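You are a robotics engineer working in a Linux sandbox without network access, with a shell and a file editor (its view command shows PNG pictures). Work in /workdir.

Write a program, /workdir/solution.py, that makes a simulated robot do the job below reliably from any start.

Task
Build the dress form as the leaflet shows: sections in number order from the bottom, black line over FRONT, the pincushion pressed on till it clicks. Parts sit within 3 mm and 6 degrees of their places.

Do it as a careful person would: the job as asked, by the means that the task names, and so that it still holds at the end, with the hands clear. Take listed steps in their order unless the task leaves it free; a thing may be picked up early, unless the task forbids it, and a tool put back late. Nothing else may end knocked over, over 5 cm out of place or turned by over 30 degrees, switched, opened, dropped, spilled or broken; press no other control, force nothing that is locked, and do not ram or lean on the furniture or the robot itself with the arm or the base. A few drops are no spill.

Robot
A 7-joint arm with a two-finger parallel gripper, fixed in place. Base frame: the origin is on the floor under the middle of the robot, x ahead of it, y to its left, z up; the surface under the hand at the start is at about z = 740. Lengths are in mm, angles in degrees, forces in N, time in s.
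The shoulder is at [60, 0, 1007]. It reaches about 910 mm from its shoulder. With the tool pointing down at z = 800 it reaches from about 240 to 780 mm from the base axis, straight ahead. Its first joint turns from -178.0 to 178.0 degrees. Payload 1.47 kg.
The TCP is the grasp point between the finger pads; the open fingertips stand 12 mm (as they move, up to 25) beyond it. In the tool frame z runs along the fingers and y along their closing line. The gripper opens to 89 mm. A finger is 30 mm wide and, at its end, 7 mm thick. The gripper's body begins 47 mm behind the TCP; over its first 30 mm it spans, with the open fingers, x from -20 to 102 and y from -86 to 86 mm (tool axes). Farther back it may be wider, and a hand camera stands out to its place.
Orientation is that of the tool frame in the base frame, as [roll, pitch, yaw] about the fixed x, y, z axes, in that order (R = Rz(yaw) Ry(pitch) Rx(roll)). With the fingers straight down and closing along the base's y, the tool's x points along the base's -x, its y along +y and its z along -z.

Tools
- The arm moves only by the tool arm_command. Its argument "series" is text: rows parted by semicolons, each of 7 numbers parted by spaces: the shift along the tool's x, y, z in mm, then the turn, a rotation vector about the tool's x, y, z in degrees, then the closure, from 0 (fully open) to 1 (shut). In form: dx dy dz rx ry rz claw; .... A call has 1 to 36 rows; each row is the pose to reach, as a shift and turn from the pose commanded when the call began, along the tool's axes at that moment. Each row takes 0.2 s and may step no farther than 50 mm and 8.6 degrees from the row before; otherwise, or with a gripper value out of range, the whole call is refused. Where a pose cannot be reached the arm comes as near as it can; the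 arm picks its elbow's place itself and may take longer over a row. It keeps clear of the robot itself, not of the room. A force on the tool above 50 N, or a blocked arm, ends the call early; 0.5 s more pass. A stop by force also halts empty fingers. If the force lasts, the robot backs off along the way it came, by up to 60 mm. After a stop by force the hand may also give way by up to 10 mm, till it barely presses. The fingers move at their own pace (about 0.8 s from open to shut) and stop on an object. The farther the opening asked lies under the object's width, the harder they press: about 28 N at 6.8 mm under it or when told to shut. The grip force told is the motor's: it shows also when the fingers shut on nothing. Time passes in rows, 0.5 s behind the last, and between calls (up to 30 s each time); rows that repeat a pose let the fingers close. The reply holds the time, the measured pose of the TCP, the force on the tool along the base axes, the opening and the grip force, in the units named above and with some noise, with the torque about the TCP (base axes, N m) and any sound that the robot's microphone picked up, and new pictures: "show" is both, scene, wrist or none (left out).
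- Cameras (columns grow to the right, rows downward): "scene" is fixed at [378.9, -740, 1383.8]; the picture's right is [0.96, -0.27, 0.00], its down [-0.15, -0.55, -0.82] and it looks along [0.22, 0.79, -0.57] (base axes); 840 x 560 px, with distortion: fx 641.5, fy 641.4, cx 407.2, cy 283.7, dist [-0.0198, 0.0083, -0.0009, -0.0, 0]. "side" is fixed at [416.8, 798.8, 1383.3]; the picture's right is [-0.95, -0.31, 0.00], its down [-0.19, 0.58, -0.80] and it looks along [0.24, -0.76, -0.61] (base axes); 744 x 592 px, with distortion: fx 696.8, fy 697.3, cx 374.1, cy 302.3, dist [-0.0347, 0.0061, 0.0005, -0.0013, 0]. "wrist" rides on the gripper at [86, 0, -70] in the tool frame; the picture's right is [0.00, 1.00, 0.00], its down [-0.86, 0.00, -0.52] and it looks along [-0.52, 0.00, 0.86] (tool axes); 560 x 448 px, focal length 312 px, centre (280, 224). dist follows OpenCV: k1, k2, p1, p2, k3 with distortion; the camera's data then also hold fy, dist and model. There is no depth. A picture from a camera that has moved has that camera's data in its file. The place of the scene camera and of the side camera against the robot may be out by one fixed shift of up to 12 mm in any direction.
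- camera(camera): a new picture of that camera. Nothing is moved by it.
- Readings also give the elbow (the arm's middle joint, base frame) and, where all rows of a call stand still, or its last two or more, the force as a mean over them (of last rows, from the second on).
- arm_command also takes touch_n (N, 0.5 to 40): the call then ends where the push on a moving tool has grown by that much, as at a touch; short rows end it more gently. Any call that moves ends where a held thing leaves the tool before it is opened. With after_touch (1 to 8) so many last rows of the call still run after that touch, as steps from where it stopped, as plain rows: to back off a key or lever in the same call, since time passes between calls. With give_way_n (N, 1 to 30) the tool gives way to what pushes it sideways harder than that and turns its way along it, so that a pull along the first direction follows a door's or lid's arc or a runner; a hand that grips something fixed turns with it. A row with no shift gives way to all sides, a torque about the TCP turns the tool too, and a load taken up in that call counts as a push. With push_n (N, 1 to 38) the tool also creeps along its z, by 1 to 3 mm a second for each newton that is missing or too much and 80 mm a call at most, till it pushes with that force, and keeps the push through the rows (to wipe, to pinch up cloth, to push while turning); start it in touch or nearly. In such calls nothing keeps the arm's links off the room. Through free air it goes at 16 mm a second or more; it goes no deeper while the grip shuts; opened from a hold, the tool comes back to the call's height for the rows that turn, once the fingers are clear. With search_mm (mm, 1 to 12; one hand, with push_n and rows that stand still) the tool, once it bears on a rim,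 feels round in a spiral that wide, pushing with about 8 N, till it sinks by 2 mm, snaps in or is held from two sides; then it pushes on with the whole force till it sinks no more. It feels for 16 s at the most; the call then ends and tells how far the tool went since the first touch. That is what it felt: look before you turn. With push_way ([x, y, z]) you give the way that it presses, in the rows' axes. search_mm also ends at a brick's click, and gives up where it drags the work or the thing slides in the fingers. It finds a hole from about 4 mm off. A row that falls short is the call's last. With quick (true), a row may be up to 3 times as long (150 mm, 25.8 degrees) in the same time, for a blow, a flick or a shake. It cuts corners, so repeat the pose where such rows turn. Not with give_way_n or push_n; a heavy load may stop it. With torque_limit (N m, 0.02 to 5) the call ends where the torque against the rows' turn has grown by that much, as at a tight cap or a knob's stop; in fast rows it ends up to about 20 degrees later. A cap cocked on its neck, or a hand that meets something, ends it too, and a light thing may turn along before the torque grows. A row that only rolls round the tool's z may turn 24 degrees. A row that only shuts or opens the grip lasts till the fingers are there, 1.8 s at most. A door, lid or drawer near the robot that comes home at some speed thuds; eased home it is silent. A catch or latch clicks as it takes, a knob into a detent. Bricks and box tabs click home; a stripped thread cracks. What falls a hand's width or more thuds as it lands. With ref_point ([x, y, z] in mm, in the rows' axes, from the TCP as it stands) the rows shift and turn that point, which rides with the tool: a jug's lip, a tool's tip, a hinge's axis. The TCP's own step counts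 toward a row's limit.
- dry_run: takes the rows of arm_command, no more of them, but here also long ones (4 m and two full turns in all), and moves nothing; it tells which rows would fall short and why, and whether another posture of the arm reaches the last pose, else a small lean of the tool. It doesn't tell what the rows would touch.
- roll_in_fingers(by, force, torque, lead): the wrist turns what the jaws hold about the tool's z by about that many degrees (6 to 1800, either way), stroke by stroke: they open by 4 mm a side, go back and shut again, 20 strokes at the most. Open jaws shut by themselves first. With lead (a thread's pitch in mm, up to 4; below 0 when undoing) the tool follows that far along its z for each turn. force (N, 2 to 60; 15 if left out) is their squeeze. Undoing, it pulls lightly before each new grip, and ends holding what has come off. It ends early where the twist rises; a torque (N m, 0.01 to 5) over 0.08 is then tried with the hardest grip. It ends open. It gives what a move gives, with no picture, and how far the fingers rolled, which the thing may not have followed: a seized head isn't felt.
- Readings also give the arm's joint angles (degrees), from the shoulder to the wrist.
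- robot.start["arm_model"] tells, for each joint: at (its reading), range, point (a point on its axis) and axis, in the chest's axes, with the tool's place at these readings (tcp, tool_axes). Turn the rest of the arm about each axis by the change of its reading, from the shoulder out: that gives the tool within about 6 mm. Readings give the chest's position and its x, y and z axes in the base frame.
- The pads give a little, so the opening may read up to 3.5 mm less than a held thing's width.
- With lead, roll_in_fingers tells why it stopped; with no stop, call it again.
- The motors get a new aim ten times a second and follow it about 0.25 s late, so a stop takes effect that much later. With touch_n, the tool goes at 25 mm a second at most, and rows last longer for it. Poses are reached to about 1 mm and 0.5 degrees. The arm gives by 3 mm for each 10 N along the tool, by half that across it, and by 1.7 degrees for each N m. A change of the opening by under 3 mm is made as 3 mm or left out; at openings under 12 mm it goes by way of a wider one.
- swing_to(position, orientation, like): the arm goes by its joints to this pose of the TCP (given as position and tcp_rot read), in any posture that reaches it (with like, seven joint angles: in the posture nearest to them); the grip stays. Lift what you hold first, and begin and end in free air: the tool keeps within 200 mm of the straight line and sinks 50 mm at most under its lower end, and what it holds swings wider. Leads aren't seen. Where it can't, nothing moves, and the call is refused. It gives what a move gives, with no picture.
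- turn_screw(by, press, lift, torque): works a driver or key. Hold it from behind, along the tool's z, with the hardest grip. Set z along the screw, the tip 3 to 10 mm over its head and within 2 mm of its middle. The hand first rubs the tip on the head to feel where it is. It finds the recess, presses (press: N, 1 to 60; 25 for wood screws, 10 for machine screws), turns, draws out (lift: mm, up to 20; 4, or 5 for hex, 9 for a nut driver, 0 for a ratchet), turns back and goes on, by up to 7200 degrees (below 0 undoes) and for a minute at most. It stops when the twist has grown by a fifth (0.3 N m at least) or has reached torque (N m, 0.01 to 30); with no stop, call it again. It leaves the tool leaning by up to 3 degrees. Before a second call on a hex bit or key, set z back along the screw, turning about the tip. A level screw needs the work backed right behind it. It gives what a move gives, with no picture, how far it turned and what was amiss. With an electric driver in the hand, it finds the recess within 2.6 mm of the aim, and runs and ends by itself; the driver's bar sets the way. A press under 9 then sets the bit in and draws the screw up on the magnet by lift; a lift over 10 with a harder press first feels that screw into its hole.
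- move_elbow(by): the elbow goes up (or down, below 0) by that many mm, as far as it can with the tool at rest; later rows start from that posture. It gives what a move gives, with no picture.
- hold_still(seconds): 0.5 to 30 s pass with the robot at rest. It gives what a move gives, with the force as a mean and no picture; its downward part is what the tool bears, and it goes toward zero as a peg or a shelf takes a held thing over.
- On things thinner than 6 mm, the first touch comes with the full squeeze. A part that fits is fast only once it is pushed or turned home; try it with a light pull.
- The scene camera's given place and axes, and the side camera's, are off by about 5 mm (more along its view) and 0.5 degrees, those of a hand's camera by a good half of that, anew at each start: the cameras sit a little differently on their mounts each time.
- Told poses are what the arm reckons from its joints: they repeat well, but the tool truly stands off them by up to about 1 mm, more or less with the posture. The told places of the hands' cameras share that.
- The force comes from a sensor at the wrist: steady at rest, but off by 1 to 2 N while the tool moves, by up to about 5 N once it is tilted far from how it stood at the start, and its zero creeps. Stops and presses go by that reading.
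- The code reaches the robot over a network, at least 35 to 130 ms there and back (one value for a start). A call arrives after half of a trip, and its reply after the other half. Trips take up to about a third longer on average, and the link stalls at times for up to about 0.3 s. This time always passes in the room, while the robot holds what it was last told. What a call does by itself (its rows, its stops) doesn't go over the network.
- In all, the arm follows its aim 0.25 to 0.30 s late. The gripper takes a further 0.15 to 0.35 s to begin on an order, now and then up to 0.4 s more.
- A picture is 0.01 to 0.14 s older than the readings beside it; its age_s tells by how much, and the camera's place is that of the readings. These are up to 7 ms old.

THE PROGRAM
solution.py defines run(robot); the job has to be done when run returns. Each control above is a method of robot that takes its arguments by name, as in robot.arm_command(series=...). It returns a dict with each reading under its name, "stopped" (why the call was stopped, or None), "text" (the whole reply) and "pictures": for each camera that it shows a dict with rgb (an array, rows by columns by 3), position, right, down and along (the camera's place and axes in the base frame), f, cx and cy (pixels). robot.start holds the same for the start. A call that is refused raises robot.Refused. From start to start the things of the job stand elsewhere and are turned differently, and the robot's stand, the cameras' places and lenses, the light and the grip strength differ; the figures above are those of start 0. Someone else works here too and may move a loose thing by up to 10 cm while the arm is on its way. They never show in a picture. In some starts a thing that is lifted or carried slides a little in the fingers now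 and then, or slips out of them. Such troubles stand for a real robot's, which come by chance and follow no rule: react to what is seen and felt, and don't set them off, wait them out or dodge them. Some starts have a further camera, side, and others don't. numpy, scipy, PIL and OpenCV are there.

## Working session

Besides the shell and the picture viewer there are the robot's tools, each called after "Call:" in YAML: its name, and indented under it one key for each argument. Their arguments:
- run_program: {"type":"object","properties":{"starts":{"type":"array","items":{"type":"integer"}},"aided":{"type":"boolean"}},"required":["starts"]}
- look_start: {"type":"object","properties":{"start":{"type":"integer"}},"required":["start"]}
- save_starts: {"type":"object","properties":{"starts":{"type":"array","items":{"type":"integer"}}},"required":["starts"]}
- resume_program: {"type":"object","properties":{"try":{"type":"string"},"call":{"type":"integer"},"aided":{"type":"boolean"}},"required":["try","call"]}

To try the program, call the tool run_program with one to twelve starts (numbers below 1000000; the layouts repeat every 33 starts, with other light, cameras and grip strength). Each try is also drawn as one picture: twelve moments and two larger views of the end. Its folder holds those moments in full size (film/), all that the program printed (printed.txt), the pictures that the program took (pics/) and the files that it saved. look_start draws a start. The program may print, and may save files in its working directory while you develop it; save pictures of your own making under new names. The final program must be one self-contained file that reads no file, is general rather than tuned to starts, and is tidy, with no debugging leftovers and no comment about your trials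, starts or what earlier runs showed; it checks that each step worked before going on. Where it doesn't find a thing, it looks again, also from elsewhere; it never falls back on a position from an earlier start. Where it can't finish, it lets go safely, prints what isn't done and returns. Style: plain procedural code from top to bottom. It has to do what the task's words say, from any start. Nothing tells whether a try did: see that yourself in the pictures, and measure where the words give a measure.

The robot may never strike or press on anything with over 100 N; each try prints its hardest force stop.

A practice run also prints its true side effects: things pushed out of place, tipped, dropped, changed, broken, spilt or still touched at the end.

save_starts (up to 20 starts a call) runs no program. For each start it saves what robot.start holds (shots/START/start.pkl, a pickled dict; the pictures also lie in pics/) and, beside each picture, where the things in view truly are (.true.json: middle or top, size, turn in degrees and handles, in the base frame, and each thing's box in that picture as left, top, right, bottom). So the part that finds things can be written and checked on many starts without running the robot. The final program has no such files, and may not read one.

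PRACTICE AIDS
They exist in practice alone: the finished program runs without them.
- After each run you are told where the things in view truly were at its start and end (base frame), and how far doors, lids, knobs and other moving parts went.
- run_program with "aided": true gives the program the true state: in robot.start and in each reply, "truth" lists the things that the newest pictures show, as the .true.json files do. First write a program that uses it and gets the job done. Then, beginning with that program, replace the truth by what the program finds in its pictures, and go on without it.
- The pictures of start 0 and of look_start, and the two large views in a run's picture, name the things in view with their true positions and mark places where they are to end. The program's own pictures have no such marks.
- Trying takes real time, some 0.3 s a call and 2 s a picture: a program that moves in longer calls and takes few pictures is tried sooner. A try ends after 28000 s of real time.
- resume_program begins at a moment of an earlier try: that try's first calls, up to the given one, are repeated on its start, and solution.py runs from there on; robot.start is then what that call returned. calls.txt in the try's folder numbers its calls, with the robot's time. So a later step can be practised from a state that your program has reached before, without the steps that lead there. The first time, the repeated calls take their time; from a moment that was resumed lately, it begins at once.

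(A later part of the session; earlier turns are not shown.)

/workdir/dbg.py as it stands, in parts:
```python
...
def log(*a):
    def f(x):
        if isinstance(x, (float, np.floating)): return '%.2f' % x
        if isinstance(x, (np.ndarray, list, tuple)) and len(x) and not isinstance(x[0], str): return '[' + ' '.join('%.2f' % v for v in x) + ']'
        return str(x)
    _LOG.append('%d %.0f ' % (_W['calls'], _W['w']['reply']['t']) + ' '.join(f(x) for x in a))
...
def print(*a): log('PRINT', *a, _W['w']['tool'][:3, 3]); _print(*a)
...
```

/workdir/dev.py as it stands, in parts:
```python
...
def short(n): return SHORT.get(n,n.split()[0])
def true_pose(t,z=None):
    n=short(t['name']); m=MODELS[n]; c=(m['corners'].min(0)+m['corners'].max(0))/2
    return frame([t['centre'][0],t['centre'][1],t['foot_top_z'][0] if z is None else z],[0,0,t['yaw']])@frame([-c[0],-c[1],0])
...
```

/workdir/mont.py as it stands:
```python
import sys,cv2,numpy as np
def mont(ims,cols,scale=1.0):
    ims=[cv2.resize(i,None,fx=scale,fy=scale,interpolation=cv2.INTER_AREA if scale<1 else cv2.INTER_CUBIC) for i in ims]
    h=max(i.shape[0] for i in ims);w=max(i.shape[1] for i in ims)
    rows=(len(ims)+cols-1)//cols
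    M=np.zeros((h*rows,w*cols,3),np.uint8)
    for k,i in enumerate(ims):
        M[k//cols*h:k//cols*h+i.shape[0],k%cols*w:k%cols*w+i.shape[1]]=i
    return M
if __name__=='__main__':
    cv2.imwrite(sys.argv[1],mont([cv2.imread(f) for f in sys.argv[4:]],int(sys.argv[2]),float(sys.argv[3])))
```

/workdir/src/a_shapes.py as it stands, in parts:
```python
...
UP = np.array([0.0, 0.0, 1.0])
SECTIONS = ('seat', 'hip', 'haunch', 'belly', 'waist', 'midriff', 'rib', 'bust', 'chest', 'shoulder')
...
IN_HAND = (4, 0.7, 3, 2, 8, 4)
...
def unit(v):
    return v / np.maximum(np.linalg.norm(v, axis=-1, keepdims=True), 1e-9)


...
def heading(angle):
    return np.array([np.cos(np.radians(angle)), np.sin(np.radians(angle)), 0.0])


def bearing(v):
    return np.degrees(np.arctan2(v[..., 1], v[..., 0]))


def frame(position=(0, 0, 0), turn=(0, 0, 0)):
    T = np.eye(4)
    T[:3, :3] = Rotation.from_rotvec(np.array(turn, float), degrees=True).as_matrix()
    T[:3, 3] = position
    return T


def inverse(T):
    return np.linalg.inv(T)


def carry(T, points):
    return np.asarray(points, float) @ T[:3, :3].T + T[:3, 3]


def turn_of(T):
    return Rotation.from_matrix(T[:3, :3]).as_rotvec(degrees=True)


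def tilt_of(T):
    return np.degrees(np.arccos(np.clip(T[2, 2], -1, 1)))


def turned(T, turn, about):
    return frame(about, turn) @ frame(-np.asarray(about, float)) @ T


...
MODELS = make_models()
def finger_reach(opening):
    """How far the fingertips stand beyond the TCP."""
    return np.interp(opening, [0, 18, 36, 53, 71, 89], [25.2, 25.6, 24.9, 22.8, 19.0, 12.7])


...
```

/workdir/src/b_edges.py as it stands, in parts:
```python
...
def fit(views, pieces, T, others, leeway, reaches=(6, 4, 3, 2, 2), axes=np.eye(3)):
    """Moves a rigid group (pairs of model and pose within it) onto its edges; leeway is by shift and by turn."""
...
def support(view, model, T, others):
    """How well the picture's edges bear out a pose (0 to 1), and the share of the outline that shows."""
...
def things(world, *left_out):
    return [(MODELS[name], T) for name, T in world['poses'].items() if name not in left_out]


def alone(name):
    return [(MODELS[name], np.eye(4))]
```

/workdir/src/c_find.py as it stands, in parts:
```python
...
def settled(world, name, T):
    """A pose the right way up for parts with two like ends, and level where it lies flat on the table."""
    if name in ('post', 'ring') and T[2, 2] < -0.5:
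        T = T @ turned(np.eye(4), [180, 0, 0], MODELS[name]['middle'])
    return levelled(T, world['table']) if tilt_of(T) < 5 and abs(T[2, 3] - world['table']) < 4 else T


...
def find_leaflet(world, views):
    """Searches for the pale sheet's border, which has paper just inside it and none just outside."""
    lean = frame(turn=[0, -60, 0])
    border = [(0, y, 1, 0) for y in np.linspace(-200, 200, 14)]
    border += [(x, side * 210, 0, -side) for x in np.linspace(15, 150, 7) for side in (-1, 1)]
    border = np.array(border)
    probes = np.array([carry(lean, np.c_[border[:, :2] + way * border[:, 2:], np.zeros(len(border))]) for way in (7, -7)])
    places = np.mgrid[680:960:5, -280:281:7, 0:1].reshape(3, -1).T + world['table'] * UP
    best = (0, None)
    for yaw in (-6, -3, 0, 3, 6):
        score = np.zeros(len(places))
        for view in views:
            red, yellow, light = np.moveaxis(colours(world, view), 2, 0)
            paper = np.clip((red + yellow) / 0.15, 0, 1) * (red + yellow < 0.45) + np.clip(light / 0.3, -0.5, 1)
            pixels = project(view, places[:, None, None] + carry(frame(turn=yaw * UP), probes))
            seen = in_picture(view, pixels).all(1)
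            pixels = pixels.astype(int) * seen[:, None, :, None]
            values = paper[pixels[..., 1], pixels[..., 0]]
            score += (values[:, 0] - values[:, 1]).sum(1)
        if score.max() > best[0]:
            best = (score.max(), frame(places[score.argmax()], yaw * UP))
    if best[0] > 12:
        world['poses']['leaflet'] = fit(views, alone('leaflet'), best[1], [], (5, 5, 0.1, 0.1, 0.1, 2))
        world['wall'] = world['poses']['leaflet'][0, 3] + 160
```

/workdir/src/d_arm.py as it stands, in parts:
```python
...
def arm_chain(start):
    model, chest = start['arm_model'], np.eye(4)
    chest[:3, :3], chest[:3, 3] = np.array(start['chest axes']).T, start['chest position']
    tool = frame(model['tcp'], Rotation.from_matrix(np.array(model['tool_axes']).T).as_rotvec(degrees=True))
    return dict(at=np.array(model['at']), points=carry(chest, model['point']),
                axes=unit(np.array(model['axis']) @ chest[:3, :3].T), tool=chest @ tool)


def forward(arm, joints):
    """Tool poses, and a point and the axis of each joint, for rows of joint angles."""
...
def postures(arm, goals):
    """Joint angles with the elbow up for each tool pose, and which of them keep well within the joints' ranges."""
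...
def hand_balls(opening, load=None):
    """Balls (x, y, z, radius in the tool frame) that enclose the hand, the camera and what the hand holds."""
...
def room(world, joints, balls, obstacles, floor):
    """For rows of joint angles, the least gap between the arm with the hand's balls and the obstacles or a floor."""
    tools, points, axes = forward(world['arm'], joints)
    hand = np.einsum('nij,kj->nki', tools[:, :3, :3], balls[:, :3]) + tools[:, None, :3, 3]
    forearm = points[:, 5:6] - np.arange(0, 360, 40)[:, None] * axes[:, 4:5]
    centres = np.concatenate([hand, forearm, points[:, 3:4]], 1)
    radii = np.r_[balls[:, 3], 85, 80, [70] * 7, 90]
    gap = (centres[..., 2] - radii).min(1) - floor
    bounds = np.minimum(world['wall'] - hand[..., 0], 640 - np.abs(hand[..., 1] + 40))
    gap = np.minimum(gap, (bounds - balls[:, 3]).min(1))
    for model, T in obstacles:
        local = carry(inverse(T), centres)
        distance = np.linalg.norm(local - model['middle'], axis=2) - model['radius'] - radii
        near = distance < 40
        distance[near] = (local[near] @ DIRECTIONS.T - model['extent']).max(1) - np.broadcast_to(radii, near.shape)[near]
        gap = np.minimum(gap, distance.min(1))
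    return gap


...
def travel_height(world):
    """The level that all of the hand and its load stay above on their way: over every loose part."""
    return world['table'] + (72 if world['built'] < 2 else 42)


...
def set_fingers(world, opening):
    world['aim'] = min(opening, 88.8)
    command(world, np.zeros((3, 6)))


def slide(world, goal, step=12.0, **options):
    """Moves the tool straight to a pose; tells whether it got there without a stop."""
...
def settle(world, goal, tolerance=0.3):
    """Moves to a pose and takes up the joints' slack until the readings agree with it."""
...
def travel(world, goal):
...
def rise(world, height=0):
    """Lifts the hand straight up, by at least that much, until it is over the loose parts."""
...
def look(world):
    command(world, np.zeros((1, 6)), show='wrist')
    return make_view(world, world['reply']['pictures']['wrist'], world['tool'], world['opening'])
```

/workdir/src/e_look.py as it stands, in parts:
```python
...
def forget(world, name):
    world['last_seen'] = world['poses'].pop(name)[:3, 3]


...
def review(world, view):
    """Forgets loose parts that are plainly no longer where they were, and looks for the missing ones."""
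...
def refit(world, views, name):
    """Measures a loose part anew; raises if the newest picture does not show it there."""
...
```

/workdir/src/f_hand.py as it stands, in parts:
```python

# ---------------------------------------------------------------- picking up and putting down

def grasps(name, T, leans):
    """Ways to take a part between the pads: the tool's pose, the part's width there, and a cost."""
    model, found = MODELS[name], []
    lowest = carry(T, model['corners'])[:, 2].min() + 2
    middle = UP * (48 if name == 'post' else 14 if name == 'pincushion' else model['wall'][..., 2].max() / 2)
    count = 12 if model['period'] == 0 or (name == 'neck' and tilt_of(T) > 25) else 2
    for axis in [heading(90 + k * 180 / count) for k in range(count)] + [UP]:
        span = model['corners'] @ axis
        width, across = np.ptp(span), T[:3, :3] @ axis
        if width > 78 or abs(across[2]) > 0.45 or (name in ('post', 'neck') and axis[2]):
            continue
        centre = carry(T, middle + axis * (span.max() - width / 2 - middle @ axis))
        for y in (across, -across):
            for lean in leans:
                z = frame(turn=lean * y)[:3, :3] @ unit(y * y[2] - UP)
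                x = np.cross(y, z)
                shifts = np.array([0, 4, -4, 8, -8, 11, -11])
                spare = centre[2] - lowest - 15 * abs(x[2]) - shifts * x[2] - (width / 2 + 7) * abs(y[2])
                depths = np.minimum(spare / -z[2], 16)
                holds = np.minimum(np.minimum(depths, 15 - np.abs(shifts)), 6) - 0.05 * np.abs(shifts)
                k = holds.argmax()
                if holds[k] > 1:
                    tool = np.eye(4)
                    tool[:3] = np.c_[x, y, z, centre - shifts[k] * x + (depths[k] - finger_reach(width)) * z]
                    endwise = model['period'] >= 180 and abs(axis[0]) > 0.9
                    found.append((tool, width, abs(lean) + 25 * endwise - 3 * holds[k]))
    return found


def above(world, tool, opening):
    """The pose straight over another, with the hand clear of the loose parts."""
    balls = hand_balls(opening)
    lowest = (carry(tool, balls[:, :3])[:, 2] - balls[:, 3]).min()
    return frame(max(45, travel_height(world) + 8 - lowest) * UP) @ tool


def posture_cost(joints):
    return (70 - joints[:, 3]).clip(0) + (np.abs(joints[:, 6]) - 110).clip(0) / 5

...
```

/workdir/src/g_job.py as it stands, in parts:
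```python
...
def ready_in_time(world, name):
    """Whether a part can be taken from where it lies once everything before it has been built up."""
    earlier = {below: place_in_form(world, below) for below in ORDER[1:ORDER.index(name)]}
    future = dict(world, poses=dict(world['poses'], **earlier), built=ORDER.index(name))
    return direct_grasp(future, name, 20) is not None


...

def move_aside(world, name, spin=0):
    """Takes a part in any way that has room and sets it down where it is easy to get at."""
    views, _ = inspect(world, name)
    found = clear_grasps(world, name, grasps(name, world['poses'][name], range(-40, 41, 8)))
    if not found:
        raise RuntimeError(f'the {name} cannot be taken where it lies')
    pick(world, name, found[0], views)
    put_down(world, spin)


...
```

```bash
cd /workdir; for s in 0 1 2 5; do echo "== $s"; grep -E " mate " runs/013_start$s/log.txt | awk '{printf "%s %s; ", $4, $5}'; echo; grep -E " form " runs/013_start$s/log.txt | awk '{printf "%s ", $5}'; echo;  grep -E " seated " runs/013_start$s/log.txt | awk '{printf "%s ", $5}'; echo; grep -E " press" runs/013_start$s/log.txt | tail -3| cut -c1-130; done
```

```text
== 0
post 15.86; post 15.72; post 16.61; post -1.31; plate -0.68; seat 0.39; hip -0.66; haunch 0.54; belly -0.28; waist 0.04; midriff -0.46; rib -0.42; bust -0.43; chest -1.24; 
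0.89 0.89 0.89 0.88 0.75 0.83 0.73 0.85 0.75 0.63 0.59 0.78 0.85 0.89 
0.80 0.87 0.79 0.86 0.74 0.65 0.64 0.68 0.83 0.88 0.79 
== 1
post -0.05; plate -0.09; seat -0.12; hip -0.04; haunch 0.26; belly 0.36; waist -0.11; midriff -0.07; rib -0.74; bust -0.61; chest -0.52; shoulder -0.87; neck -0.91; ring -1.73; pincushion -0.57; 
0.95 0.84 0.88 0.73 0.90 0.63 0.65 0.66 0.84 0.88 0.89 0.69 0.77 0.85 0.59 
0.93 0.92 0.87 0.94 0.72 0.70 0.70 0.82 0.89 0.88 0.77 0.81 0.90 0.83 0.86 
738 1096 press [0.13 -0.82 2.12] [1.10 0.50 -0.40] [-0.80 0.40 28.00]
739 1097 press [0.46 -0.36 2.52] [1.20 0.50 -0.41] [-0.40 0.10 29.00]
740 1098 press [0.06 -0.43 2.52] [1.40 0.50 -0.41] [-0.60 0.20 32.00]
== 2
post 16.58; post 16.00; post 16.85; post -0.51; plate 0.42; seat 0.00; hip 0.11; haunch -0.29; belly 0.08; waist -0.33; midriff -0.30; rib 0.18; bust -0.18; chest -0.17; shoulder -0.55; neck -0.98; ring -0.89; pincushion 1.31; 
0.83 0.85 0.86 0.83 0.83 0.95 0.91 0.92 0.75 0.67 0.72 0.87 0.88 0.90 0.85 0.80 0.92 0.67 
0.88 0.92 0.93 0.95 0.79 0.71 0.75 0.83 0.90 0.90 0.87 0.84 0.88 0.80 0.85 
683 920 press [0.50 -0.30 1.17] [0.10 0.80 -0.00] [0.10 0.10 16.70]
684 921 press [0.22 0.11 1.67] [0.10 0.90 -0.00] [0.20 0.40 18.70]
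685 922 press [0.23 0.41 1.77] [0.10 1.00 -0.00] [0.10 0.50 20.50]
== 5
post 15.59; post -0.31; plate -0.03; seat -0.05; hip 0.32; haunch 0.06; belly -0.06; waist 0.07; midriff -0.53; rib -0.61; bust -0.52; chest -0.46; shoulder -0.62; neck -0.86; ring -1.77; pincushion -0.09; 
0.92 0.94 0.81 0.90 0.80 0.91 0.81 0.67 0.68 0.84 0.89 0.92 0.87 0.77 0.89 0.66 
0.82 0.89 0.87 0.89 0.79 0.73 0.72 0.76 0.87 0.92 0.84 0.77 0.91 0.78 0.87 
681 974 press [0.07 -0.06 2.35] [0.70 1.40 -0.01] [-0.10 1.00 28.60]
682 976 press [0.36 -0.35 2.85] [0.70 1.50 -0.01] [-0.20 1.00 30.80]
683 976 press [0.57 -0.01 2.85] [0.80 1.60 -0.01] [-0.50 1.30 32.80]
```

```bash
cd /workdir; for s in 1 5; do echo "== $s"; grep -E " form " runs/013_start$s/log.txt | cut -d' ' -f4- | cut -c1-100; done; grep -E "post|foot" runs/013_start2/log.txt | cut -c1-120
```

```text
== 1
foot 0.95 [0.00 0.06] 0.07 [0.00 0.06] 0.07
post 0.84 [0.16 -0.06] 0.01 [0.28 0.02] -0.17
plate 0.88 [-0.29 0.04] 0.08 [-0.57 -0.19] 179.85
seat 0.73 [0.10 -0.13] 0.06 [-0.18 -0.40] 0.34
hip 0.90 [0.08 0.13] 0.11 [-0.52 0.32] 0.32
haunch 0.63 [0.14 -0.02] 0.45 [-0.44 0.49] 0.72
belly 0.65 [-0.17 -0.08] -0.42 [-0.31 0.76] 0.81
waist 0.66 [-0.22 -0.06] 0.32 [-0.63 0.91] 0.53
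midriff 0.84 [-0.13 -0.26] 0.10 [-0.88 0.32] 0.09
rib 0.88 [0.19 -0.10] -0.01 [-0.57 0.36] -0.04
bust 0.89 [-0.04 0.04] 0.36 [-1.02 0.70] 0.10
chest 0.69 [0.30 -0.09] 0.04 [-0.94 0.75] 0.16
shoulder 0.77 [-0.19 -0.06] 0.21 [-1.36 0.31] -0.21
neck 0.85 [-0.21 -0.08] 0.57 [-1.57 0.30] 1.19
ring 0.59 [0.19 -0.00] 0.13 [-1.74 0.02] 0.06
== 5
foot 0.92 [-0.19 -0.05] -0.10 [-0.19 -0.05] -0.10
foot 0.94 [0.17 -0.21] 0.03 [0.17 -0.21] 0.03
post 0.81 [0.08 0.29] -0.05 [0.24 0.15] 0.59
plate 0.90 [-0.00 -0.15] -0.04 [0.26 -0.24] 0.14
seat 0.80 [0.06 0.11] 0.17 [0.64 0.53] -0.22
hip 0.91 [0.11 -0.06] 0.07 [0.48 0.83] -0.24
haunch 0.81 [-0.20 0.18] 0.02 [0.50 0.80] -0.19
belly 0.67 [0.11 0.28] 0.01 [0.74 1.12] -0.10
waist 0.68 [0.36 -0.06] 0.01 [0.65 0.46] -0.27
midriff 0.84 [0.18 0.06] 0.21 [1.10 0.60] -0.17
rib 0.89 [0.15 0.05] 0.13 [1.31 0.41] -0.01
bust 0.92 [-0.05 -0.19] 0.13 [0.94 0.03] 0.31
chest 0.87 [0.03 0.12] 0.02 [1.03 0.56] -0.34
shoulder 0.77 [0.11 0.04] 0.02 [0.99 0.65] -0.32
neck 0.89 [0.19 -0.05] -0.03 [1.07 0.70] -0.02
ring 0.66 [0.38 0.26] -0.20 [1.57 0.67] -0.15
106 162 load post 0.64 [-0.10 -0.05 -0.02] [0.17 -0.17 0.92]
111 169 load post 0.70 [-0.37 0.21 0.04] [-0.02 0.46 -0.30]
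111 169 form foot 0.83 [0.31 -0.05] 0.11 [0.32 -0.05] 0.09
113 172 load post 0.71 [-0.22 -0.01 0.17] [-0.05 -0.02 -0.13]
120 179 mate post 16.58 [0.07 0.29] [-0.10 0.10 0.30]
123 182 load post 0.70 [-0.50 0.13 0.38] [-0.11 0.03 -0.05]
123 182 form foot 0.85 [-0.14 -0.13] 0.02 [-0.14 -0.13] 0.01
125 185 load post 0.64 [0.41 -0.20 -0.10] [-0.07 0.10 -0.32]
132 192 mate post 16.00 [0.19 -0.31] [0.00 -0.50 0.00]
135 195 load post 0.61 [0.10 -0.22 0.15] [-0.11 0.10 -0.16]
135 195 form foot 0.86 [0.04 0.27] -0.07 [0.05 0.27] -0.08
137 198 load post 0.72 [0.19 0.38 -0.31] [0.05 -0.03 0.10]
144 205 mate post 16.85 [-0.20 0.53] [0.00 -0.10 -0.10]
147 208 load post 0.61 [0.21 0.01 -0.14] [-0.05 0.01 -0.08]
147 208 form foot 0.83 [0.24 -0.20] -0.02 [0.24 -0.19] -0.03
149 211 load post 0.71 [0.08 0.46 -0.29] [0.06 -0.07 0.26]
156 221 mate post -0.51 [0.76 -0.63] [0.30 -0.30 0.60]
160 226 seated post 0.88 [-0.27 0.28 -0.06] [0.02 0.08 -0.12]
178 252 form post 0.83 [-0.50 0.16] 0.07 [-0.60 0.45] 0.11
```

View /workdir/runs/013_start0/film.png

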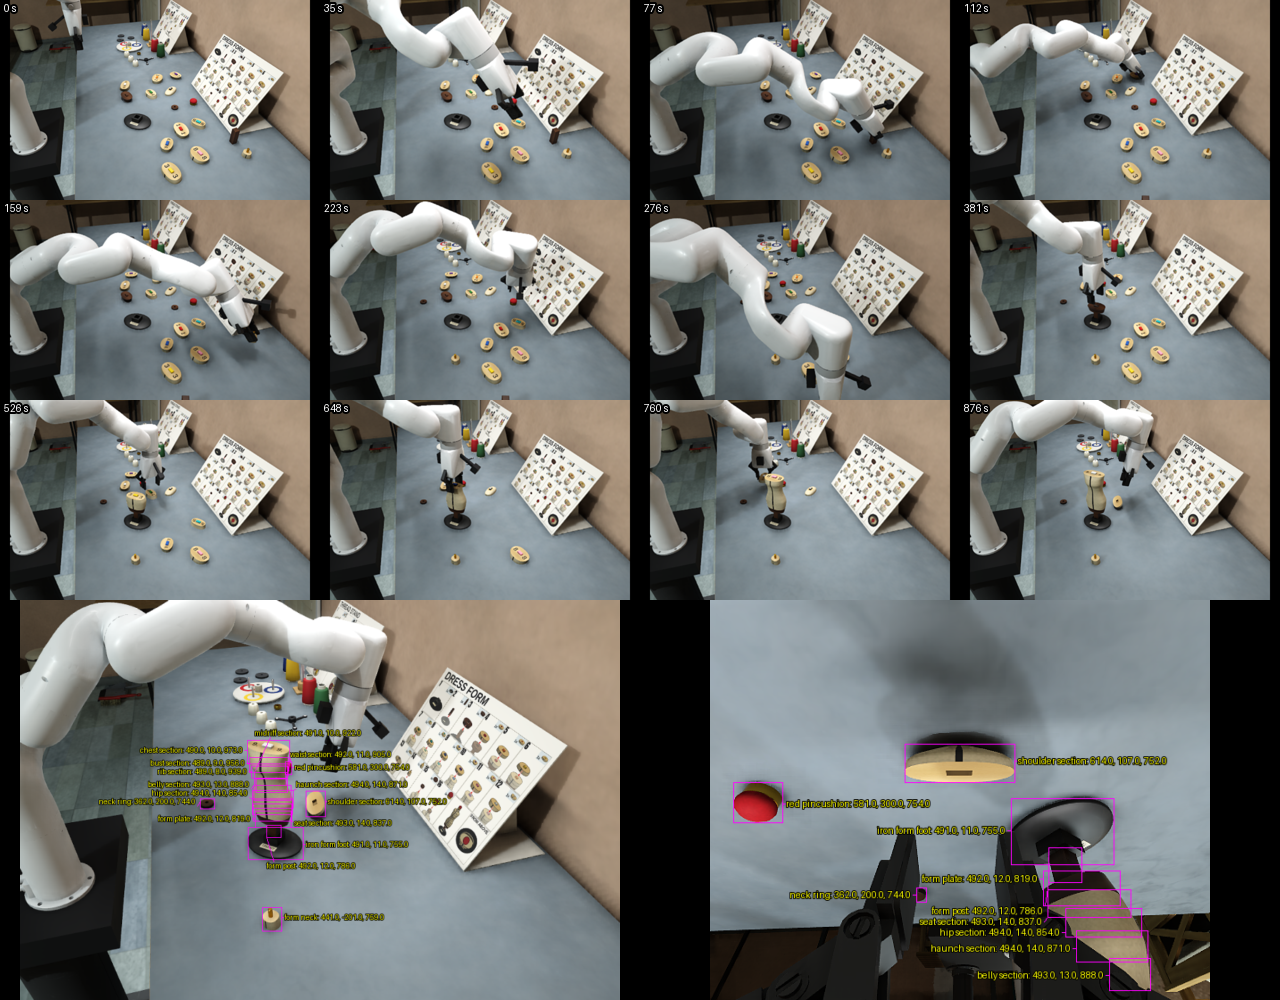

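```bash
cd /workdir; cat dev.py; cat > t10.py <<'E'
from dev import *
import pickle
for run,name in (('013_start3','neck'),('013_start4','rib')):
    w=pickle.load(open(f'runs/{run}/looks.pkl','rb'))[-1]['world']
    T=w['poses'][name]; print(name,T[:3,3].round(),bearing(T[:3,0]).round(),'leaflet',w['poses']['leaflet'][:3,3].round(),bearing(w['poses']['leaflet'][:3,0]).round(1),'wall',w['wall'])
    for tool,width,cost in grasps(name,T,range(-64,65,8)):
        j,f=postures(w['arm'],[tool,above(w,tool,width+16)])
        tl,_,_=forward(w['arm'],j)
        err=np.linalg.norm(tl[0,:3,3]-tool[:3,3])
        if err<30:
            way=np.linspace(j[0],j[1],4)
            print(' w%.0f c%.0f'%(width,cost),'z',tool[:3,2].round(2),'x',tool[:3,0].round(2),f,j[0].round(),'err %.0f'%err,'gap %.1f %.1f'%(room(w,way,hand_balls(0)[-4:],things(w,name),w['table']).min(),room(w,way,hand_balls(width+9),things(w,name),w['table']-6).min()))
E
python3 t10.py
```

```text
import pickle,glob,time,sys
for f in sorted(glob.glob('/workdir/src/[a-z]_*.py')): exec(compile(open(f).read(),f,'exec'))
from mont import mont
SHORT={'iron form foot':'foot','form post':'post','form plate':'plate','form neck':'neck','neck ring':'ring','red pincushion':'pincushion'}
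def short(n): return SHORT.get(n,n.split()[0])
def true_pose(t,z=None):
    n=short(t['name']); m=MODELS[n]; c=(m['corners'].min(0)+m['corners'].max(0))/2
    return frame([t['centre'][0],t['centre'][1],t['foot_top_z'][0] if z is None else z],[0,0,t['yaw']])@frame([-c[0],-c[1],0])
def tool_of(r):
    T=np.eye(4);T[:3,3]=r['position'];T[:3,:3]=Rotation.from_euler('xyz',r['tcp_rot'],degrees=True).as_matrix();return T
def draw(view,items,scale=1.5,gamma=0.7):
    im=(255*(view['rgb'][...,::-1].clip(0,255)/255.)**gamma).astype(np.uint8); im=cv2.resize(im,None,fx=scale,fy=scale,interpolation=cv2.INTER_CUBIC)
    for k,(m,T) in enumerate(items):
        p,n,_=outline(view,m,T,items[:k]+items[k+1:])
        for q in project(view,p): cv2.circle(im,tuple(np.round(((q+.5)*scale-.5)*4).astype(int)),3,(0,255,0),-1,cv2.LINE_AA,2)
    return im
np.set_printoptions(precision=2,suppress=True,linewidth=200)
neck [ 859. -200.  741.] -32.0 leaflet [838.  72. 740.] -3.2 wall 998.1526787459376
 w29 c54 z [ 0.76 -0.48 -0.44] x [-0.37  0.23 -0.9 ] [ True  True] [ -13.   66.    0.   64. -123.   21.  -46.] err 0 gap 23.3 -38.3
 w29 c45 z [ 0.7  -0.44 -0.56] x [-0.47  0.3  -0.83] [ True  True] [-14.  66.   0.  61. -99.  15. -70.] err 0 gap 40.1 -22.0
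 w29 c37 z [ 0.63 -0.39 -0.67] x [-0.57  0.36 -0.74] [ True  True] [ -15.   67.    0.   62.  -68.   14. -101.] err 0 gap 43.3 -5.6
 w29 c27 z [ 0.54 -0.34 -0.77] x [-0.65  0.41 -0.64] [ True  True] [ -13.   68.    0.   59.  -39.   19. -128.] err 0 gap 41.0 -7.1
 w29 c18 z [ 0.45 -0.28 -0.85] x [-0.72  0.45 -0.53] [ True  True] [ -12.   72.    0.   47.  -20.   32. -146.] err 0 gap 33.2 -10.1
 w29 c8 z [ 0.34 -0.22 -0.91] x [-0.77  0.49 -0.41] [False False] [ -12.   82.    0.   25.  -10.   51. -155.] err 10 gap 32.0 -7.7
 w29 c8 z [ 0.34 -0.22 -0.91] x [ 0.77 -0.49  0.41] [False False] [-12.  82.   0.  25. -10.  51.  25.] err 10 gap 32.0 -7.7
 w29 c18 z [ 0.45 -0.28 -0.85] x [ 0.72 -0.45  0.53] [ True  True] [-12.  72.   0.  47. -20.  32.  34.] err 0 gap 33.2 -10.1
 w29 c27 z [ 0.54 -0.34 -0.77] x [ 0.65 -0.41  0.64] [ True  True] [-13.  68.   0.  59. -39.  19.  52.] err 0 gap 41.0 -7.1
 w29 c37 z [ 0.63 -0.39 -0.67] x [ 0.57 -0.36  0.74] [ True  True] [-15.  67.   0.  62. -68.  14.  79.] err 0 gap 42.4 -2.9
 w29 c45 z [ 0.7  -0.44 -0.56] x [ 0.47 -0.3   0.83] [ True  True] [-14.  66.   0.  61. -99.  15. 110.] err 0 gap 40.4 -1.0
 w29 c54 z [ 0.76 -0.48 -0.44] x [ 0.37 -0.23  0.9 ] [ True  True] [ -13.   66.    0.   64. -123.   21.  134.] err 0 gap 23.3 -2.5
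rib [823. 269. 740.] 137.0 leaflet [775. -39. 740.] 3.0 wall 935.2712817821799
 w56 c30 z [ 0.47 -0.44 -0.77] x [ 0.56 -0.52  0.64] [False False] [ 29.  84.   0.  23. -41.  64.  87.] err 28 gap 52.7 10.5
 w56 c38 z [ 0.54 -0.51 -0.67] x [ 0.49 -0.46  0.74] [False False] [ 30.  82.   0.  29. -51.  63.  95.] err 27 gap 54.5 9.6
 w56 c46 z [ 0.61 -0.56 -0.56] x [ 0.41 -0.38  0.83] [False False] [ 32.  80.   0.  36. -62.  63. 104.] err 30 gap 40.6 9.1
 w56 c46 z [ 0.61 -0.56 -0.56] x [-0.41  0.38 -0.83] [False False] [ 32.  80.   0.  36. -62.  63. -75.] err 30 gap 40.6 -21.8
 w56 c38 z [ 0.54 -0.51 -0.67] x [-0.49  0.46 -0.74] [False False] [ 30.  82.   0.  29. -51.  63. -85.] err 27 gap 54.5 -6.0
 w56 c30 z [ 0.47 -0.44 -0.77] x [-0.56  0.52 -0.64] [False False] [ 29.  84.   0.  23. -41.  64. -93.] err 28 gap 52.7 9.8
 w72 c28 z [ 0.19  0.2  -0.96] x [0.66 0.7  0.28] [False False] [ 18.  82.   0.  24.   9.  60. -33.] err 25 gap 15.1 1.0
 w72 c38 z [ 0.28  0.3  -0.91] x [0.62 0.67 0.41] [False False] [ 17.  81.   0.  28.  15.  51. -38.] err 3 gap 2.1 -3.1
 w72 c47 z [ 0.36  0.39 -0.85] x [0.58 0.62 0.53] [ True  True] [ 17.  72.   0.  47.  27.  36. -49.] err 0 gap -0.7 -10.0
 w72 c55 z [ 0.44  0.47 -0.77] x [0.52 0.56 0.64] [ True  True] [ 17.  68.   0.  57.  46.  26. -67.] err 0 gap -1.8 -19.6
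 w72 c63 z [ 0.51  0.54 -0.67] x [0.46 0.49 0.74] [ True  True] [ 18.  66.   0.  61.  70.  23. -89.] err 0 gap 1.0 -23.9
 w72 c71 z [ 0.56  0.61 -0.56] x [0.38 0.41 0.83] [ True  True] [  17.   66.    0.   63.   92.   25. -110.] err 0 gap 1.7 -23.2
 w72 c79 z [ 0.61  0.66 -0.44] x [0.3  0.32 0.9 ] [ True  True] [  15.   66.    0.   65.  110.   30. -128.] err 0 gap -0.2 -24.6
 w72 c79 z [ 0.61  0.66 -0.44] x [-0.3  -0.32 -0.9 ] [ True  True] [ 15.  66.   0.  65. 110.  30.  52.] err 0 gap -0.2 -41.2
 w72 c71 z [ 0.56  0.61 -0.56] x [-0.38 -0.41 -0.83] [ True  True] [17. 66.  0. 63. 92. 25. 70.] err 0 gap 1.7 -25.6
 w72 c63 z [ 0.51  0.54 -0.67] x [-0.46 -0.49 -0.74] [ True  True] [18. 66.  0. 61. 70. 23. 91.] err 0 gap 1.0 -25.1
 w72 c55 z [ 0.44  0.47 -0.77] x [-0.52 -0.56 -0.64] [ True  True] [ 17.  68.   0.  57.  46.  26. 113.] err 0 gap -1.8 -19.6
 w72 c47 z [ 0.36  0.39 -0.85] x [-0.58 -0.62 -0.53] [ True  True] [ 17.  72.   0.  47.  27.  36. 131.] err 0 gap -0.7 -12.8
 w72 c38 z [ 0.28  0.3  -0.91] x [-0.62 -0.67 -0.41] [False False] [ 17.  79.   0.  31.  15.  50. 142.] err 5 gap 2.9 -4.8
 w72 c28 z [ 0.19  0.2  -0.96] x [-0.66 -0.7  -0.28] [False False] [ 18.  82.   0.  24.   9.  60. 147.] err 25 gap 15.0 1.1
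```

```bash
cd /workdir; python3 - <<'E'
def sub(f,a,b,n=1):
    s=open(f).read(); assert s.count(a)>=1,(f,a); open(f,'w').write(s.replace(a,b) if n==0 else s.replace(a,b,n))
sub('src/d_arm.py',"""    bounds = np.minimum(world['wall'] - hand[..., 0], 640 - np.abs(hand[..., 1] + 40))
    gap = np.minimum(gap, (bounds - balls[:, 3]).min(1))
""","""    aside, height = np.abs(centres[..., 1] + 35) + radii - 500, centres[..., 2] - radii - world['table']
    next_door = np.maximum(-aside, height - np.interp(aside, [0, 60, 120], [45, 60, 200]))
    gap = np.minimum(gap, np.minimum(next_door, world['wall'] - centres[..., 0] - radii).min(1))
""")
sub('src/d_arm.py','''    """For rows of joint angles, the least gap between the arm with the hand's balls and the obstacles or a floor."""
''','''    """For rows of joint angles, the least gap from the arm and the hand's balls to anything that they might touch:
    the obstacles, a floor, the wall, and whatever stands to the left and right of the work area."""
''')
sub('src/c_find.py',"[0, 3] + 160","[0, 3] + 175")
sub('src/c_find.py',"""    if name in ('post', 'ring') and T[2, 2] < -0.5:
""","""    if name in ('post', 'ring') and T[:3, 2] @ (UP - 0.5 * heading(bearing(T[:3, 3]))) < 0:
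""")
sub('src/c_find.py','''"""A pose the right way up for parts with two like ends, and level where it lies flat on the table."""''','''"""A pose with the top end up or toward the robot where both ends are alike, and level where it lies flat."""''')
open('src/f_hand.py','w').write('''

# ---------------------------------------------------------------- picking up and putting down

def grip_axes(name):
    """The lines along which the pads can close on a part: direction, width, middle, how askew they touch, cost."""
    model, found = MODELS[name], []
    middle = UP * (48 if name == 'post' else 14 if name == 'pincushion' else model['wall'][..., 2].max() / 2)
    for angle in range(0, 180, 90 if name == 'post' else 15):
        span = model['corners'] @ heading(angle)
        along = model['corners'] @ heading(angle + 90)
        skew = abs(along[span > span.max() - 0.3].mean() - along[span < span.min() + 0.3].mean()) / 2
        slab = name == 'plate' or name in SECTIONS
        centre = middle + heading(angle) * (span.max() + span.min()) / 2
        found.append((heading(angle), np.ptp(span), centre, skew * (angle % 90 > 0), 25 * (slab and angle != 90)))
    if name not in ('post', 'neck'):
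        found.append((UP, np.ptp(model['corners'][:, 2]), model['middle'], 0, 25))
    return [axis for axis in found if axis[1] <= 78.5]


def grasps(name, T, leans):
    """Ways to take a part between the pads: the tool's pose, the part's width there, and a cost."""
    found, shifts = [], np.array([0, 4, -4, 8, -8, 11, -11])
    lowest = carry(T, MODELS[name]['corners'])[:, 2].min() + 2
    for axis, width, middle, skew, cost in grip_axes(name):
        across, centre = T[:3, :3] @ axis, carry(T, middle)
        for y in (across, -across) if abs(across[2]) < 0.45 else ():
            for lean in leans:
                z = frame(turn=lean * y)[:3, :3] @ unit(y * y[2] - UP)
                x = np.cross(y, z)
                spare = centre[2] - lowest - 15 * abs(x[2]) - shifts * x[2] - (width / 2 + 7) * abs(y[2])
                depths = np.minimum(spare / -z[2], 16)
                holds = np.minimum(depths - skew * abs(x[2]), 15 - np.abs(shifts) + skew * z[2])
                holds = np.minimum(holds, 6) - 0.05 * np.abs(shifts)
                k = holds.argmax()
                if holds[k] > 1:
                    tool = np.eye(4)
                    tool[:3] = np.c_[x, y, z, centre - shifts[k] * x + (depths[k] - finger_reach(width)) * z]
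                    found.append((tool, width, cost + abs(lean) + 3 * skew - 3 * holds[k]))
    return found


def above(world, tool, opening):
    """The pose straight over another, with the hand and its load clear of the loose parts."""
    balls = hand_balls(opening, world['load'])
    lowest = (carry(tool, balls[:, :3])[:, 2] - balls[:, 3]).min()
    return frame(max(45, travel_height(world) + 8 - lowest) * UP) @ tool


def posture_cost(joints):
    return (70 - joints[:, 3]).clip(0) + (np.abs(joints[:, 6]) - 110).clip(0) / 5


def clear_grasps(world, name, candidates, margin=0):
    """Those grasps that the arm can reach and has room for, best first, each with the opening to come down with."""
    found, obstacles = [], things(world, name)
    if candidates:
        goals = [(tool, above(world, tool, width + 16)) for tool, width, _ in candidates]
        joints, fine = postures(world['arm'], goals)
        for i in np.flatnonzero(fine.reshape(-1, 2).all(1)):
            tool, width, cost = candidates[i]
            way = np.linspace(joints[2 * i], joints[2 * i + 1], 4)
            if room(world, way, hand_balls(0)[-4:], obstacles, world['table']).min() < max(margin, 6):
                continue
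            for extra in (16, 9):
                opening = min(88.8, width + extra)
                gap = room(world, way, hand_balls(opening), obstacles, world['table']).min()
                if gap > 1.5:
                    cost += posture_cost(way).max() + 2 * max(0, 5 - gap) + 16 - extra
                    found.append(dict(tool=tool, width=width, opening=opening, cost=cost))
                    break
    return sorted(found, key=lambda grasp: grasp['cost'])


def pick(world, name, grasp, views):
    """Takes a part after a last look from just above it, and lifts it."""
    before, middle = world['poses'][name], MODELS[name]['middle']
    set_fingers(world, grasp['opening'])
    travel(world, above(world, grasp['tool'], grasp['opening']))
    refit(world, views + [look(world)], name)
    shift = carry(world['poses'][name], middle) - carry(before, middle)
    turn = turn_of(world['poses'][name] @ inverse(before))[2] * (MODELS[name]['period'] > 0 or tilt_of(before) > 25)
    if np.linalg.norm(shift) > 8 or abs(turn) > 12:
        raise RuntimeError(f'the {name} lies otherwise than planned for')
    shift[2] = max(shift[2], 0)
    tool = frame(shift) @ turned(grasp['tool'], turn * UP, carry(before, middle))
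    if not clear_grasps(world, name, [(tool, grasp['width'], 0)]):
        raise RuntimeError(f'there is no room beside the {name}')
    settle(world, above(world, tool, grasp['opening']), 0.6)
    if not slide(world, frame(3 * UP) @ tool, 5, touch_n=6):
        forget(world, name)
        raise RuntimeError(f'the fingers met something on their way down to the {name}')
    settle(world, tool, 0.5)
    set_fingers(world, grasp['width'] - 12)
    if not -9 < world['opening'] - grasp['width'] < 6:
        set_fingers(world, grasp['opening'])
        forget(world, name)
        raise RuntimeError(f'the fingers did not close on the {name} as they should')
    offset = inverse(world['tool']) @ world['poses'][name]
    span = carry(offset, MODELS[name]['corners'])[:, 1]
    world['load'] = (name, frame([0, -(span.min() + span.max()) / 2, 0]) @ offset)
    set_fingers(world, world['opening'] - 9)
    rise(world, 45)


def measure_load(world, view):
    """Measures how the held part sits in the fingers; gives how far that differs from what was believed."""
    name, offset = world['load']
    model, tool = MODELS[name], view['tool']
    middle = carry(offset, model['middle'])
    best = (0, None)
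    near = [(0, 0, 0, 0), (4, 0, 0, 0), (-4, 0, 0, 0), (0, 4, 0, 0), (0, 0, 8, 0), (0, 0, -8, 0)]
    far = [(x, z, pitch, 0) for x in (-10, 0, 10) for z in (0, 8) for pitch in (-30, -15, 0, 15, 30)]
    far += [(0, 0, pitch, roll) for pitch in (-10, 10) for roll in (-30, -15, 15, 30)]
    for starts in (near, far):
        for x, z, pitch, roll in starts:
            T = tool @ frame([x, 0, z]) @ turned(offset, [0, pitch, roll], middle)
            T = fit([view], alone(name), T, [], IN_HAND, (8, 5, 3, 2, 2), tool[:3, :3])
            score = support(view, model, T, [])[0] * (1.0 if x or z or pitch else 1.05)
            best = max(best, (score, T), key=lambda pair: pair[0])
        if best[0] > 0.5:
            break
    log('load', name, best[0], *([] if best[1] is None else [carry(inverse(tool) @ best[1], model['middle']) - middle, turn_of(inverse(tool) @ best[1] @ inverse(offset))]))
    if best[0] < 0.25:
        raise RuntimeError(f'the {name} cannot be made out in the fingers')
    world['load'], world['poses'][name] = (name, inverse(tool) @ best[1]), best[1]
    return np.linalg.norm(carry(best[1], model['corners']) - carry(tool @ offset, model['corners']), axis=1).max()


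def release(world):
    """Opens the fingers a little and draws the hand back off the part."""
    world['load'] = ()
    set_fingers(world, world['opening'] + 13)
    slide(world, world['tool'] @ frame(-55 * UP), 8)
    rise(world)


def free_places(world, name):
    """Bare spots of the table well within reach and off the line to the form, the nearest to the part first."""
    shoulder, foot = world['arm']['points'][0], world['poses']['foot'][:3, 3]
    places = np.mgrid[320:700:20, -420:421:20, 0:1].reshape(3, -1).T + world['table'] * UP
    reach, ahead = np.linalg.norm((places - shoulder)[:, :2], axis=1), unit((foot - shoulder) * [1, 1, 0])
    good = (reach > 340) & (reach < 640) & (np.abs(np.cross(ahead, places - foot)[:, 2]) > 175)
    gap = np.min([np.linalg.norm((places - carry(T, model['middle']))[:, :2], axis=1) - model['radius']
                  for model, T in things(world, name, 'leaflet')], 0) - MODELS[name]['radius']
    good &= gap > 25
    cost = np.linalg.norm(places - world['poses'][name][:3, 3], axis=1) + 6 * (60 - gap).clip(0)
    return places[good][np.argsort(cost[good])]


def resting_pose(world, spin):
    """A pose on a bare spot for the held part, as nearly upright as the hand can bring it down there."""
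    (name, offset), places = world['load'], free_places(world, world['load'][0])
    T, model, obstacles = world['poses'][name], MODELS[name], things(world, name)
    fingers = inverse(offset)[:3, 2]
    open_hand = hand_balls(min(88.8, world['opening'] + 13))
    for tilt in (0, 30, 42, 50, 56, 62, 68, 76, 90, 110, 140, 180):
        leaning = frame(turn=tilt * unit(np.cross(fingers, -UP))) @ frame(-model['middle'] * [1, 1, 0])
        leaning[2, 3] -= carry(leaning, model['corners'])[:, 2].min()
        if (carry(leaning @ inverse(offset), open_hand[:, :3])[:, 2] - open_hand[:, 3]).min() < 0.5:
            continue
        facing = bearing(world['tool'][:3, 1]) - bearing((leaning @ inverse(offset))[:3, 1]) - bearing(T[:3, 3]) + spin
        for batch in np.array_split(places[::2], 8):
            rests = [frame(place, (facing + bearing(place) + turn) * UP) @ leaning
                     for place in batch for turn in (0, 30, -30, 60, -60, 90, -90, 120, -120, 150, -150, 180)]
            tools = [rest @ inverse(offset) for rest in rests]
            if not tools:
                break
            joints, fine = postures(world['arm'], [(tool, tool @ frame(-55 * UP), frame(75 * UP) @ tool) for tool in tools])
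            for i in np.flatnonzero(fine.reshape(-1, 3).all(1)):
                way = joints[3 * i:3 * i + 3]
                if room(world, way, open_hand[-4:], obstacles, world['table']).min() < 8:
                    continue
                future = dict(world, load=(), poses=dict(world['poses'], **{name: rests[i]}))
                if room(world, way, open_hand, obstacles, 0).min() > 12 and (tilt or ready_in_time(future, name)):
                    return rests[i]
    raise RuntimeError(f'there is no place to set the {name} down')


def put_down(world, spin=0):
    """Sets the held part down on a bare spot; one that cannot be brought upright is stood on its rim to tip over."""
    name = world['load'][0]
    measure_load(world, look(world))
    rest = resting_pose(world, spin)
    log('rest', name, rest[:3, 3], tilt_of(rest), 180 - tilt_of(rest @ inverse(world['load'][1])))
    planned = rest @ inverse(world['load'][1])
    travel(world, above(world, planned, world['opening']))
    view = look(world)
    review(world, view)
    if measure_load(world, view) > 4:
        raise RuntimeError(f'the {name} has shifted in the fingers')
    tool = rest @ inverse(world['load'][1])
    if slide(world, frame(8 * UP) @ tool, 5, touch_n=6):
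        slide(world, frame(-5 * UP) @ tool, 1.5, touch_n=3)
    if world['tool'][2, 3] > tool[2, 3] + 5:
        raise RuntimeError(f'something is in the way under the {name}')
    world['poses'][name] = settled(world, name, world['poses'][name])
    release(world)
    if tilt_of(rest) > 1:
        forget(world, name)
    else:
        refit(world, [look(world)], name)
''')
sub('src/g_job.py',"""    found = clear_grasps(world, name, grasps(name, world['poses'][name], range(-40, 41, 8)))
    if not found:
        raise RuntimeError(f'the {name} cannot be taken where it lies')
""","""    found = moving_grasps(world, name)
    if not found:
        raise RuntimeError(f'the {name} cannot be taken where it lies')
    log('grasp', name, tilt_of(world['poses'][name]), world['poses'][name][:3, 3], found[0]['tool'][:3, 2], found[0]['tool'][2, 0], found[0]['width'], found[0]['cost'])
""")
sub('src/g_job.py',"def move_aside(","""def moving_grasps(world, name):
    \"\"\"Grasps at any lean, those first with which the part can be set down most nearly upright.\"\"\"
    T, candidates = world['poses'][name], []
    for tool, width, cost in grasps(name, T, range(-64, 65, 8)):
        up = T[:3, 2] @ tool[:3, :3]
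        greatest_lean = np.interp(unit(up[:2])[0], [-1, 0, 1], [36, 22, 60])
        candidates.append((tool, width, cost + 4 * max(0, np.degrees(np.arccos(-up[2].clip(-1, 1))) - greatest_lean)))
    return clear_grasps(world, name, candidates)


def move_aside(""")
E
cat > t11.py <<'E'
from dev import *
import json
def world_of(s):
    st=pickle.load(open(f'shots/{s}/start.pkl','rb'))
    w=dict(arm=arm_chain(st),poses={},built=1,load=(),table=740.,wall=920,opening=88.8)
    for cam in ('scene','side','wrist'):
        try: d=json.load(open(f'shots/{s}/pics/000_{cam}.true.json'))
        except: continue
        for t in d['things']:
            if short(t['name']) in MODELS: w['poses'][short(t['name'])]=true_pose(t)
    return w
if __name__=='__main__':
  for run,name in (('013_start3','neck'),('013_start4','rib'),('013_start0','shoulder')):
    w=pickle.load(open(f'runs/{run}/looks.pkl','rb'))[-1]['world']; w['wall']+=15
    t=time.time(); f=moving_grasps(w,name); print(name,len(f),time.time()-t, tilt_of(w['poses'][name]))
    for g in f[:3]: print('  ',g['tool'][:3,2],g['tool'][:3,0],g['width'],g['opening'],g['cost'])
    g=f[0]; w['tool']=g['tool']; w['opening']=g['width']; w['load']=(name,inverse(g['tool'])@w['poses'][name])
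    t=time.time(); r=resting_pose(w,0); tool=r@inverse(w['load'][1]); print('  rest',r[:3,3],tilt_of(r),tool[:3,2],tool[:3,3],postures(w['arm'],tool)[0],time.time()-t)
E
python3 t11.py
```

```text
neck 12 0.18689203262329102 0.002523440634800571
   [ 0.64 -0.02 -0.77] [ 0.77 -0.03  0.64] 31.599566600659678 47.59956660065968 53.477048920740685
   [ 0.53 -0.02 -0.85] [ 0.85 -0.03  0.53] 31.599566600659678 47.59956660065968 54.858474574293965
   [ 0.63  0.14 -0.77] [0.75 0.17 0.64] 33.03337190716648 49.03337190716648 59.26056321445196
  rest [ 459.97 -120.5   740.73] 0.0 [ 0.58  0.29 -0.77] [ 453.49 -123.31  771.58] [[ -25.93    9.71    0.    147.79   97.86   30.89 -143.86]] 0.09662199020385742
rib 0 0.0904085636138916 0.013469831266171746Traceback (most recent call last):
  File "/workdir/t11.py", line 17, in <module>
    g=f[0]; w['tool']=g['tool']; w['opening']=g['width']; w['load']=(name,inverse(g['tool'])@w['poses'][name])
      ~^^^
IndexError: list index out of range
```

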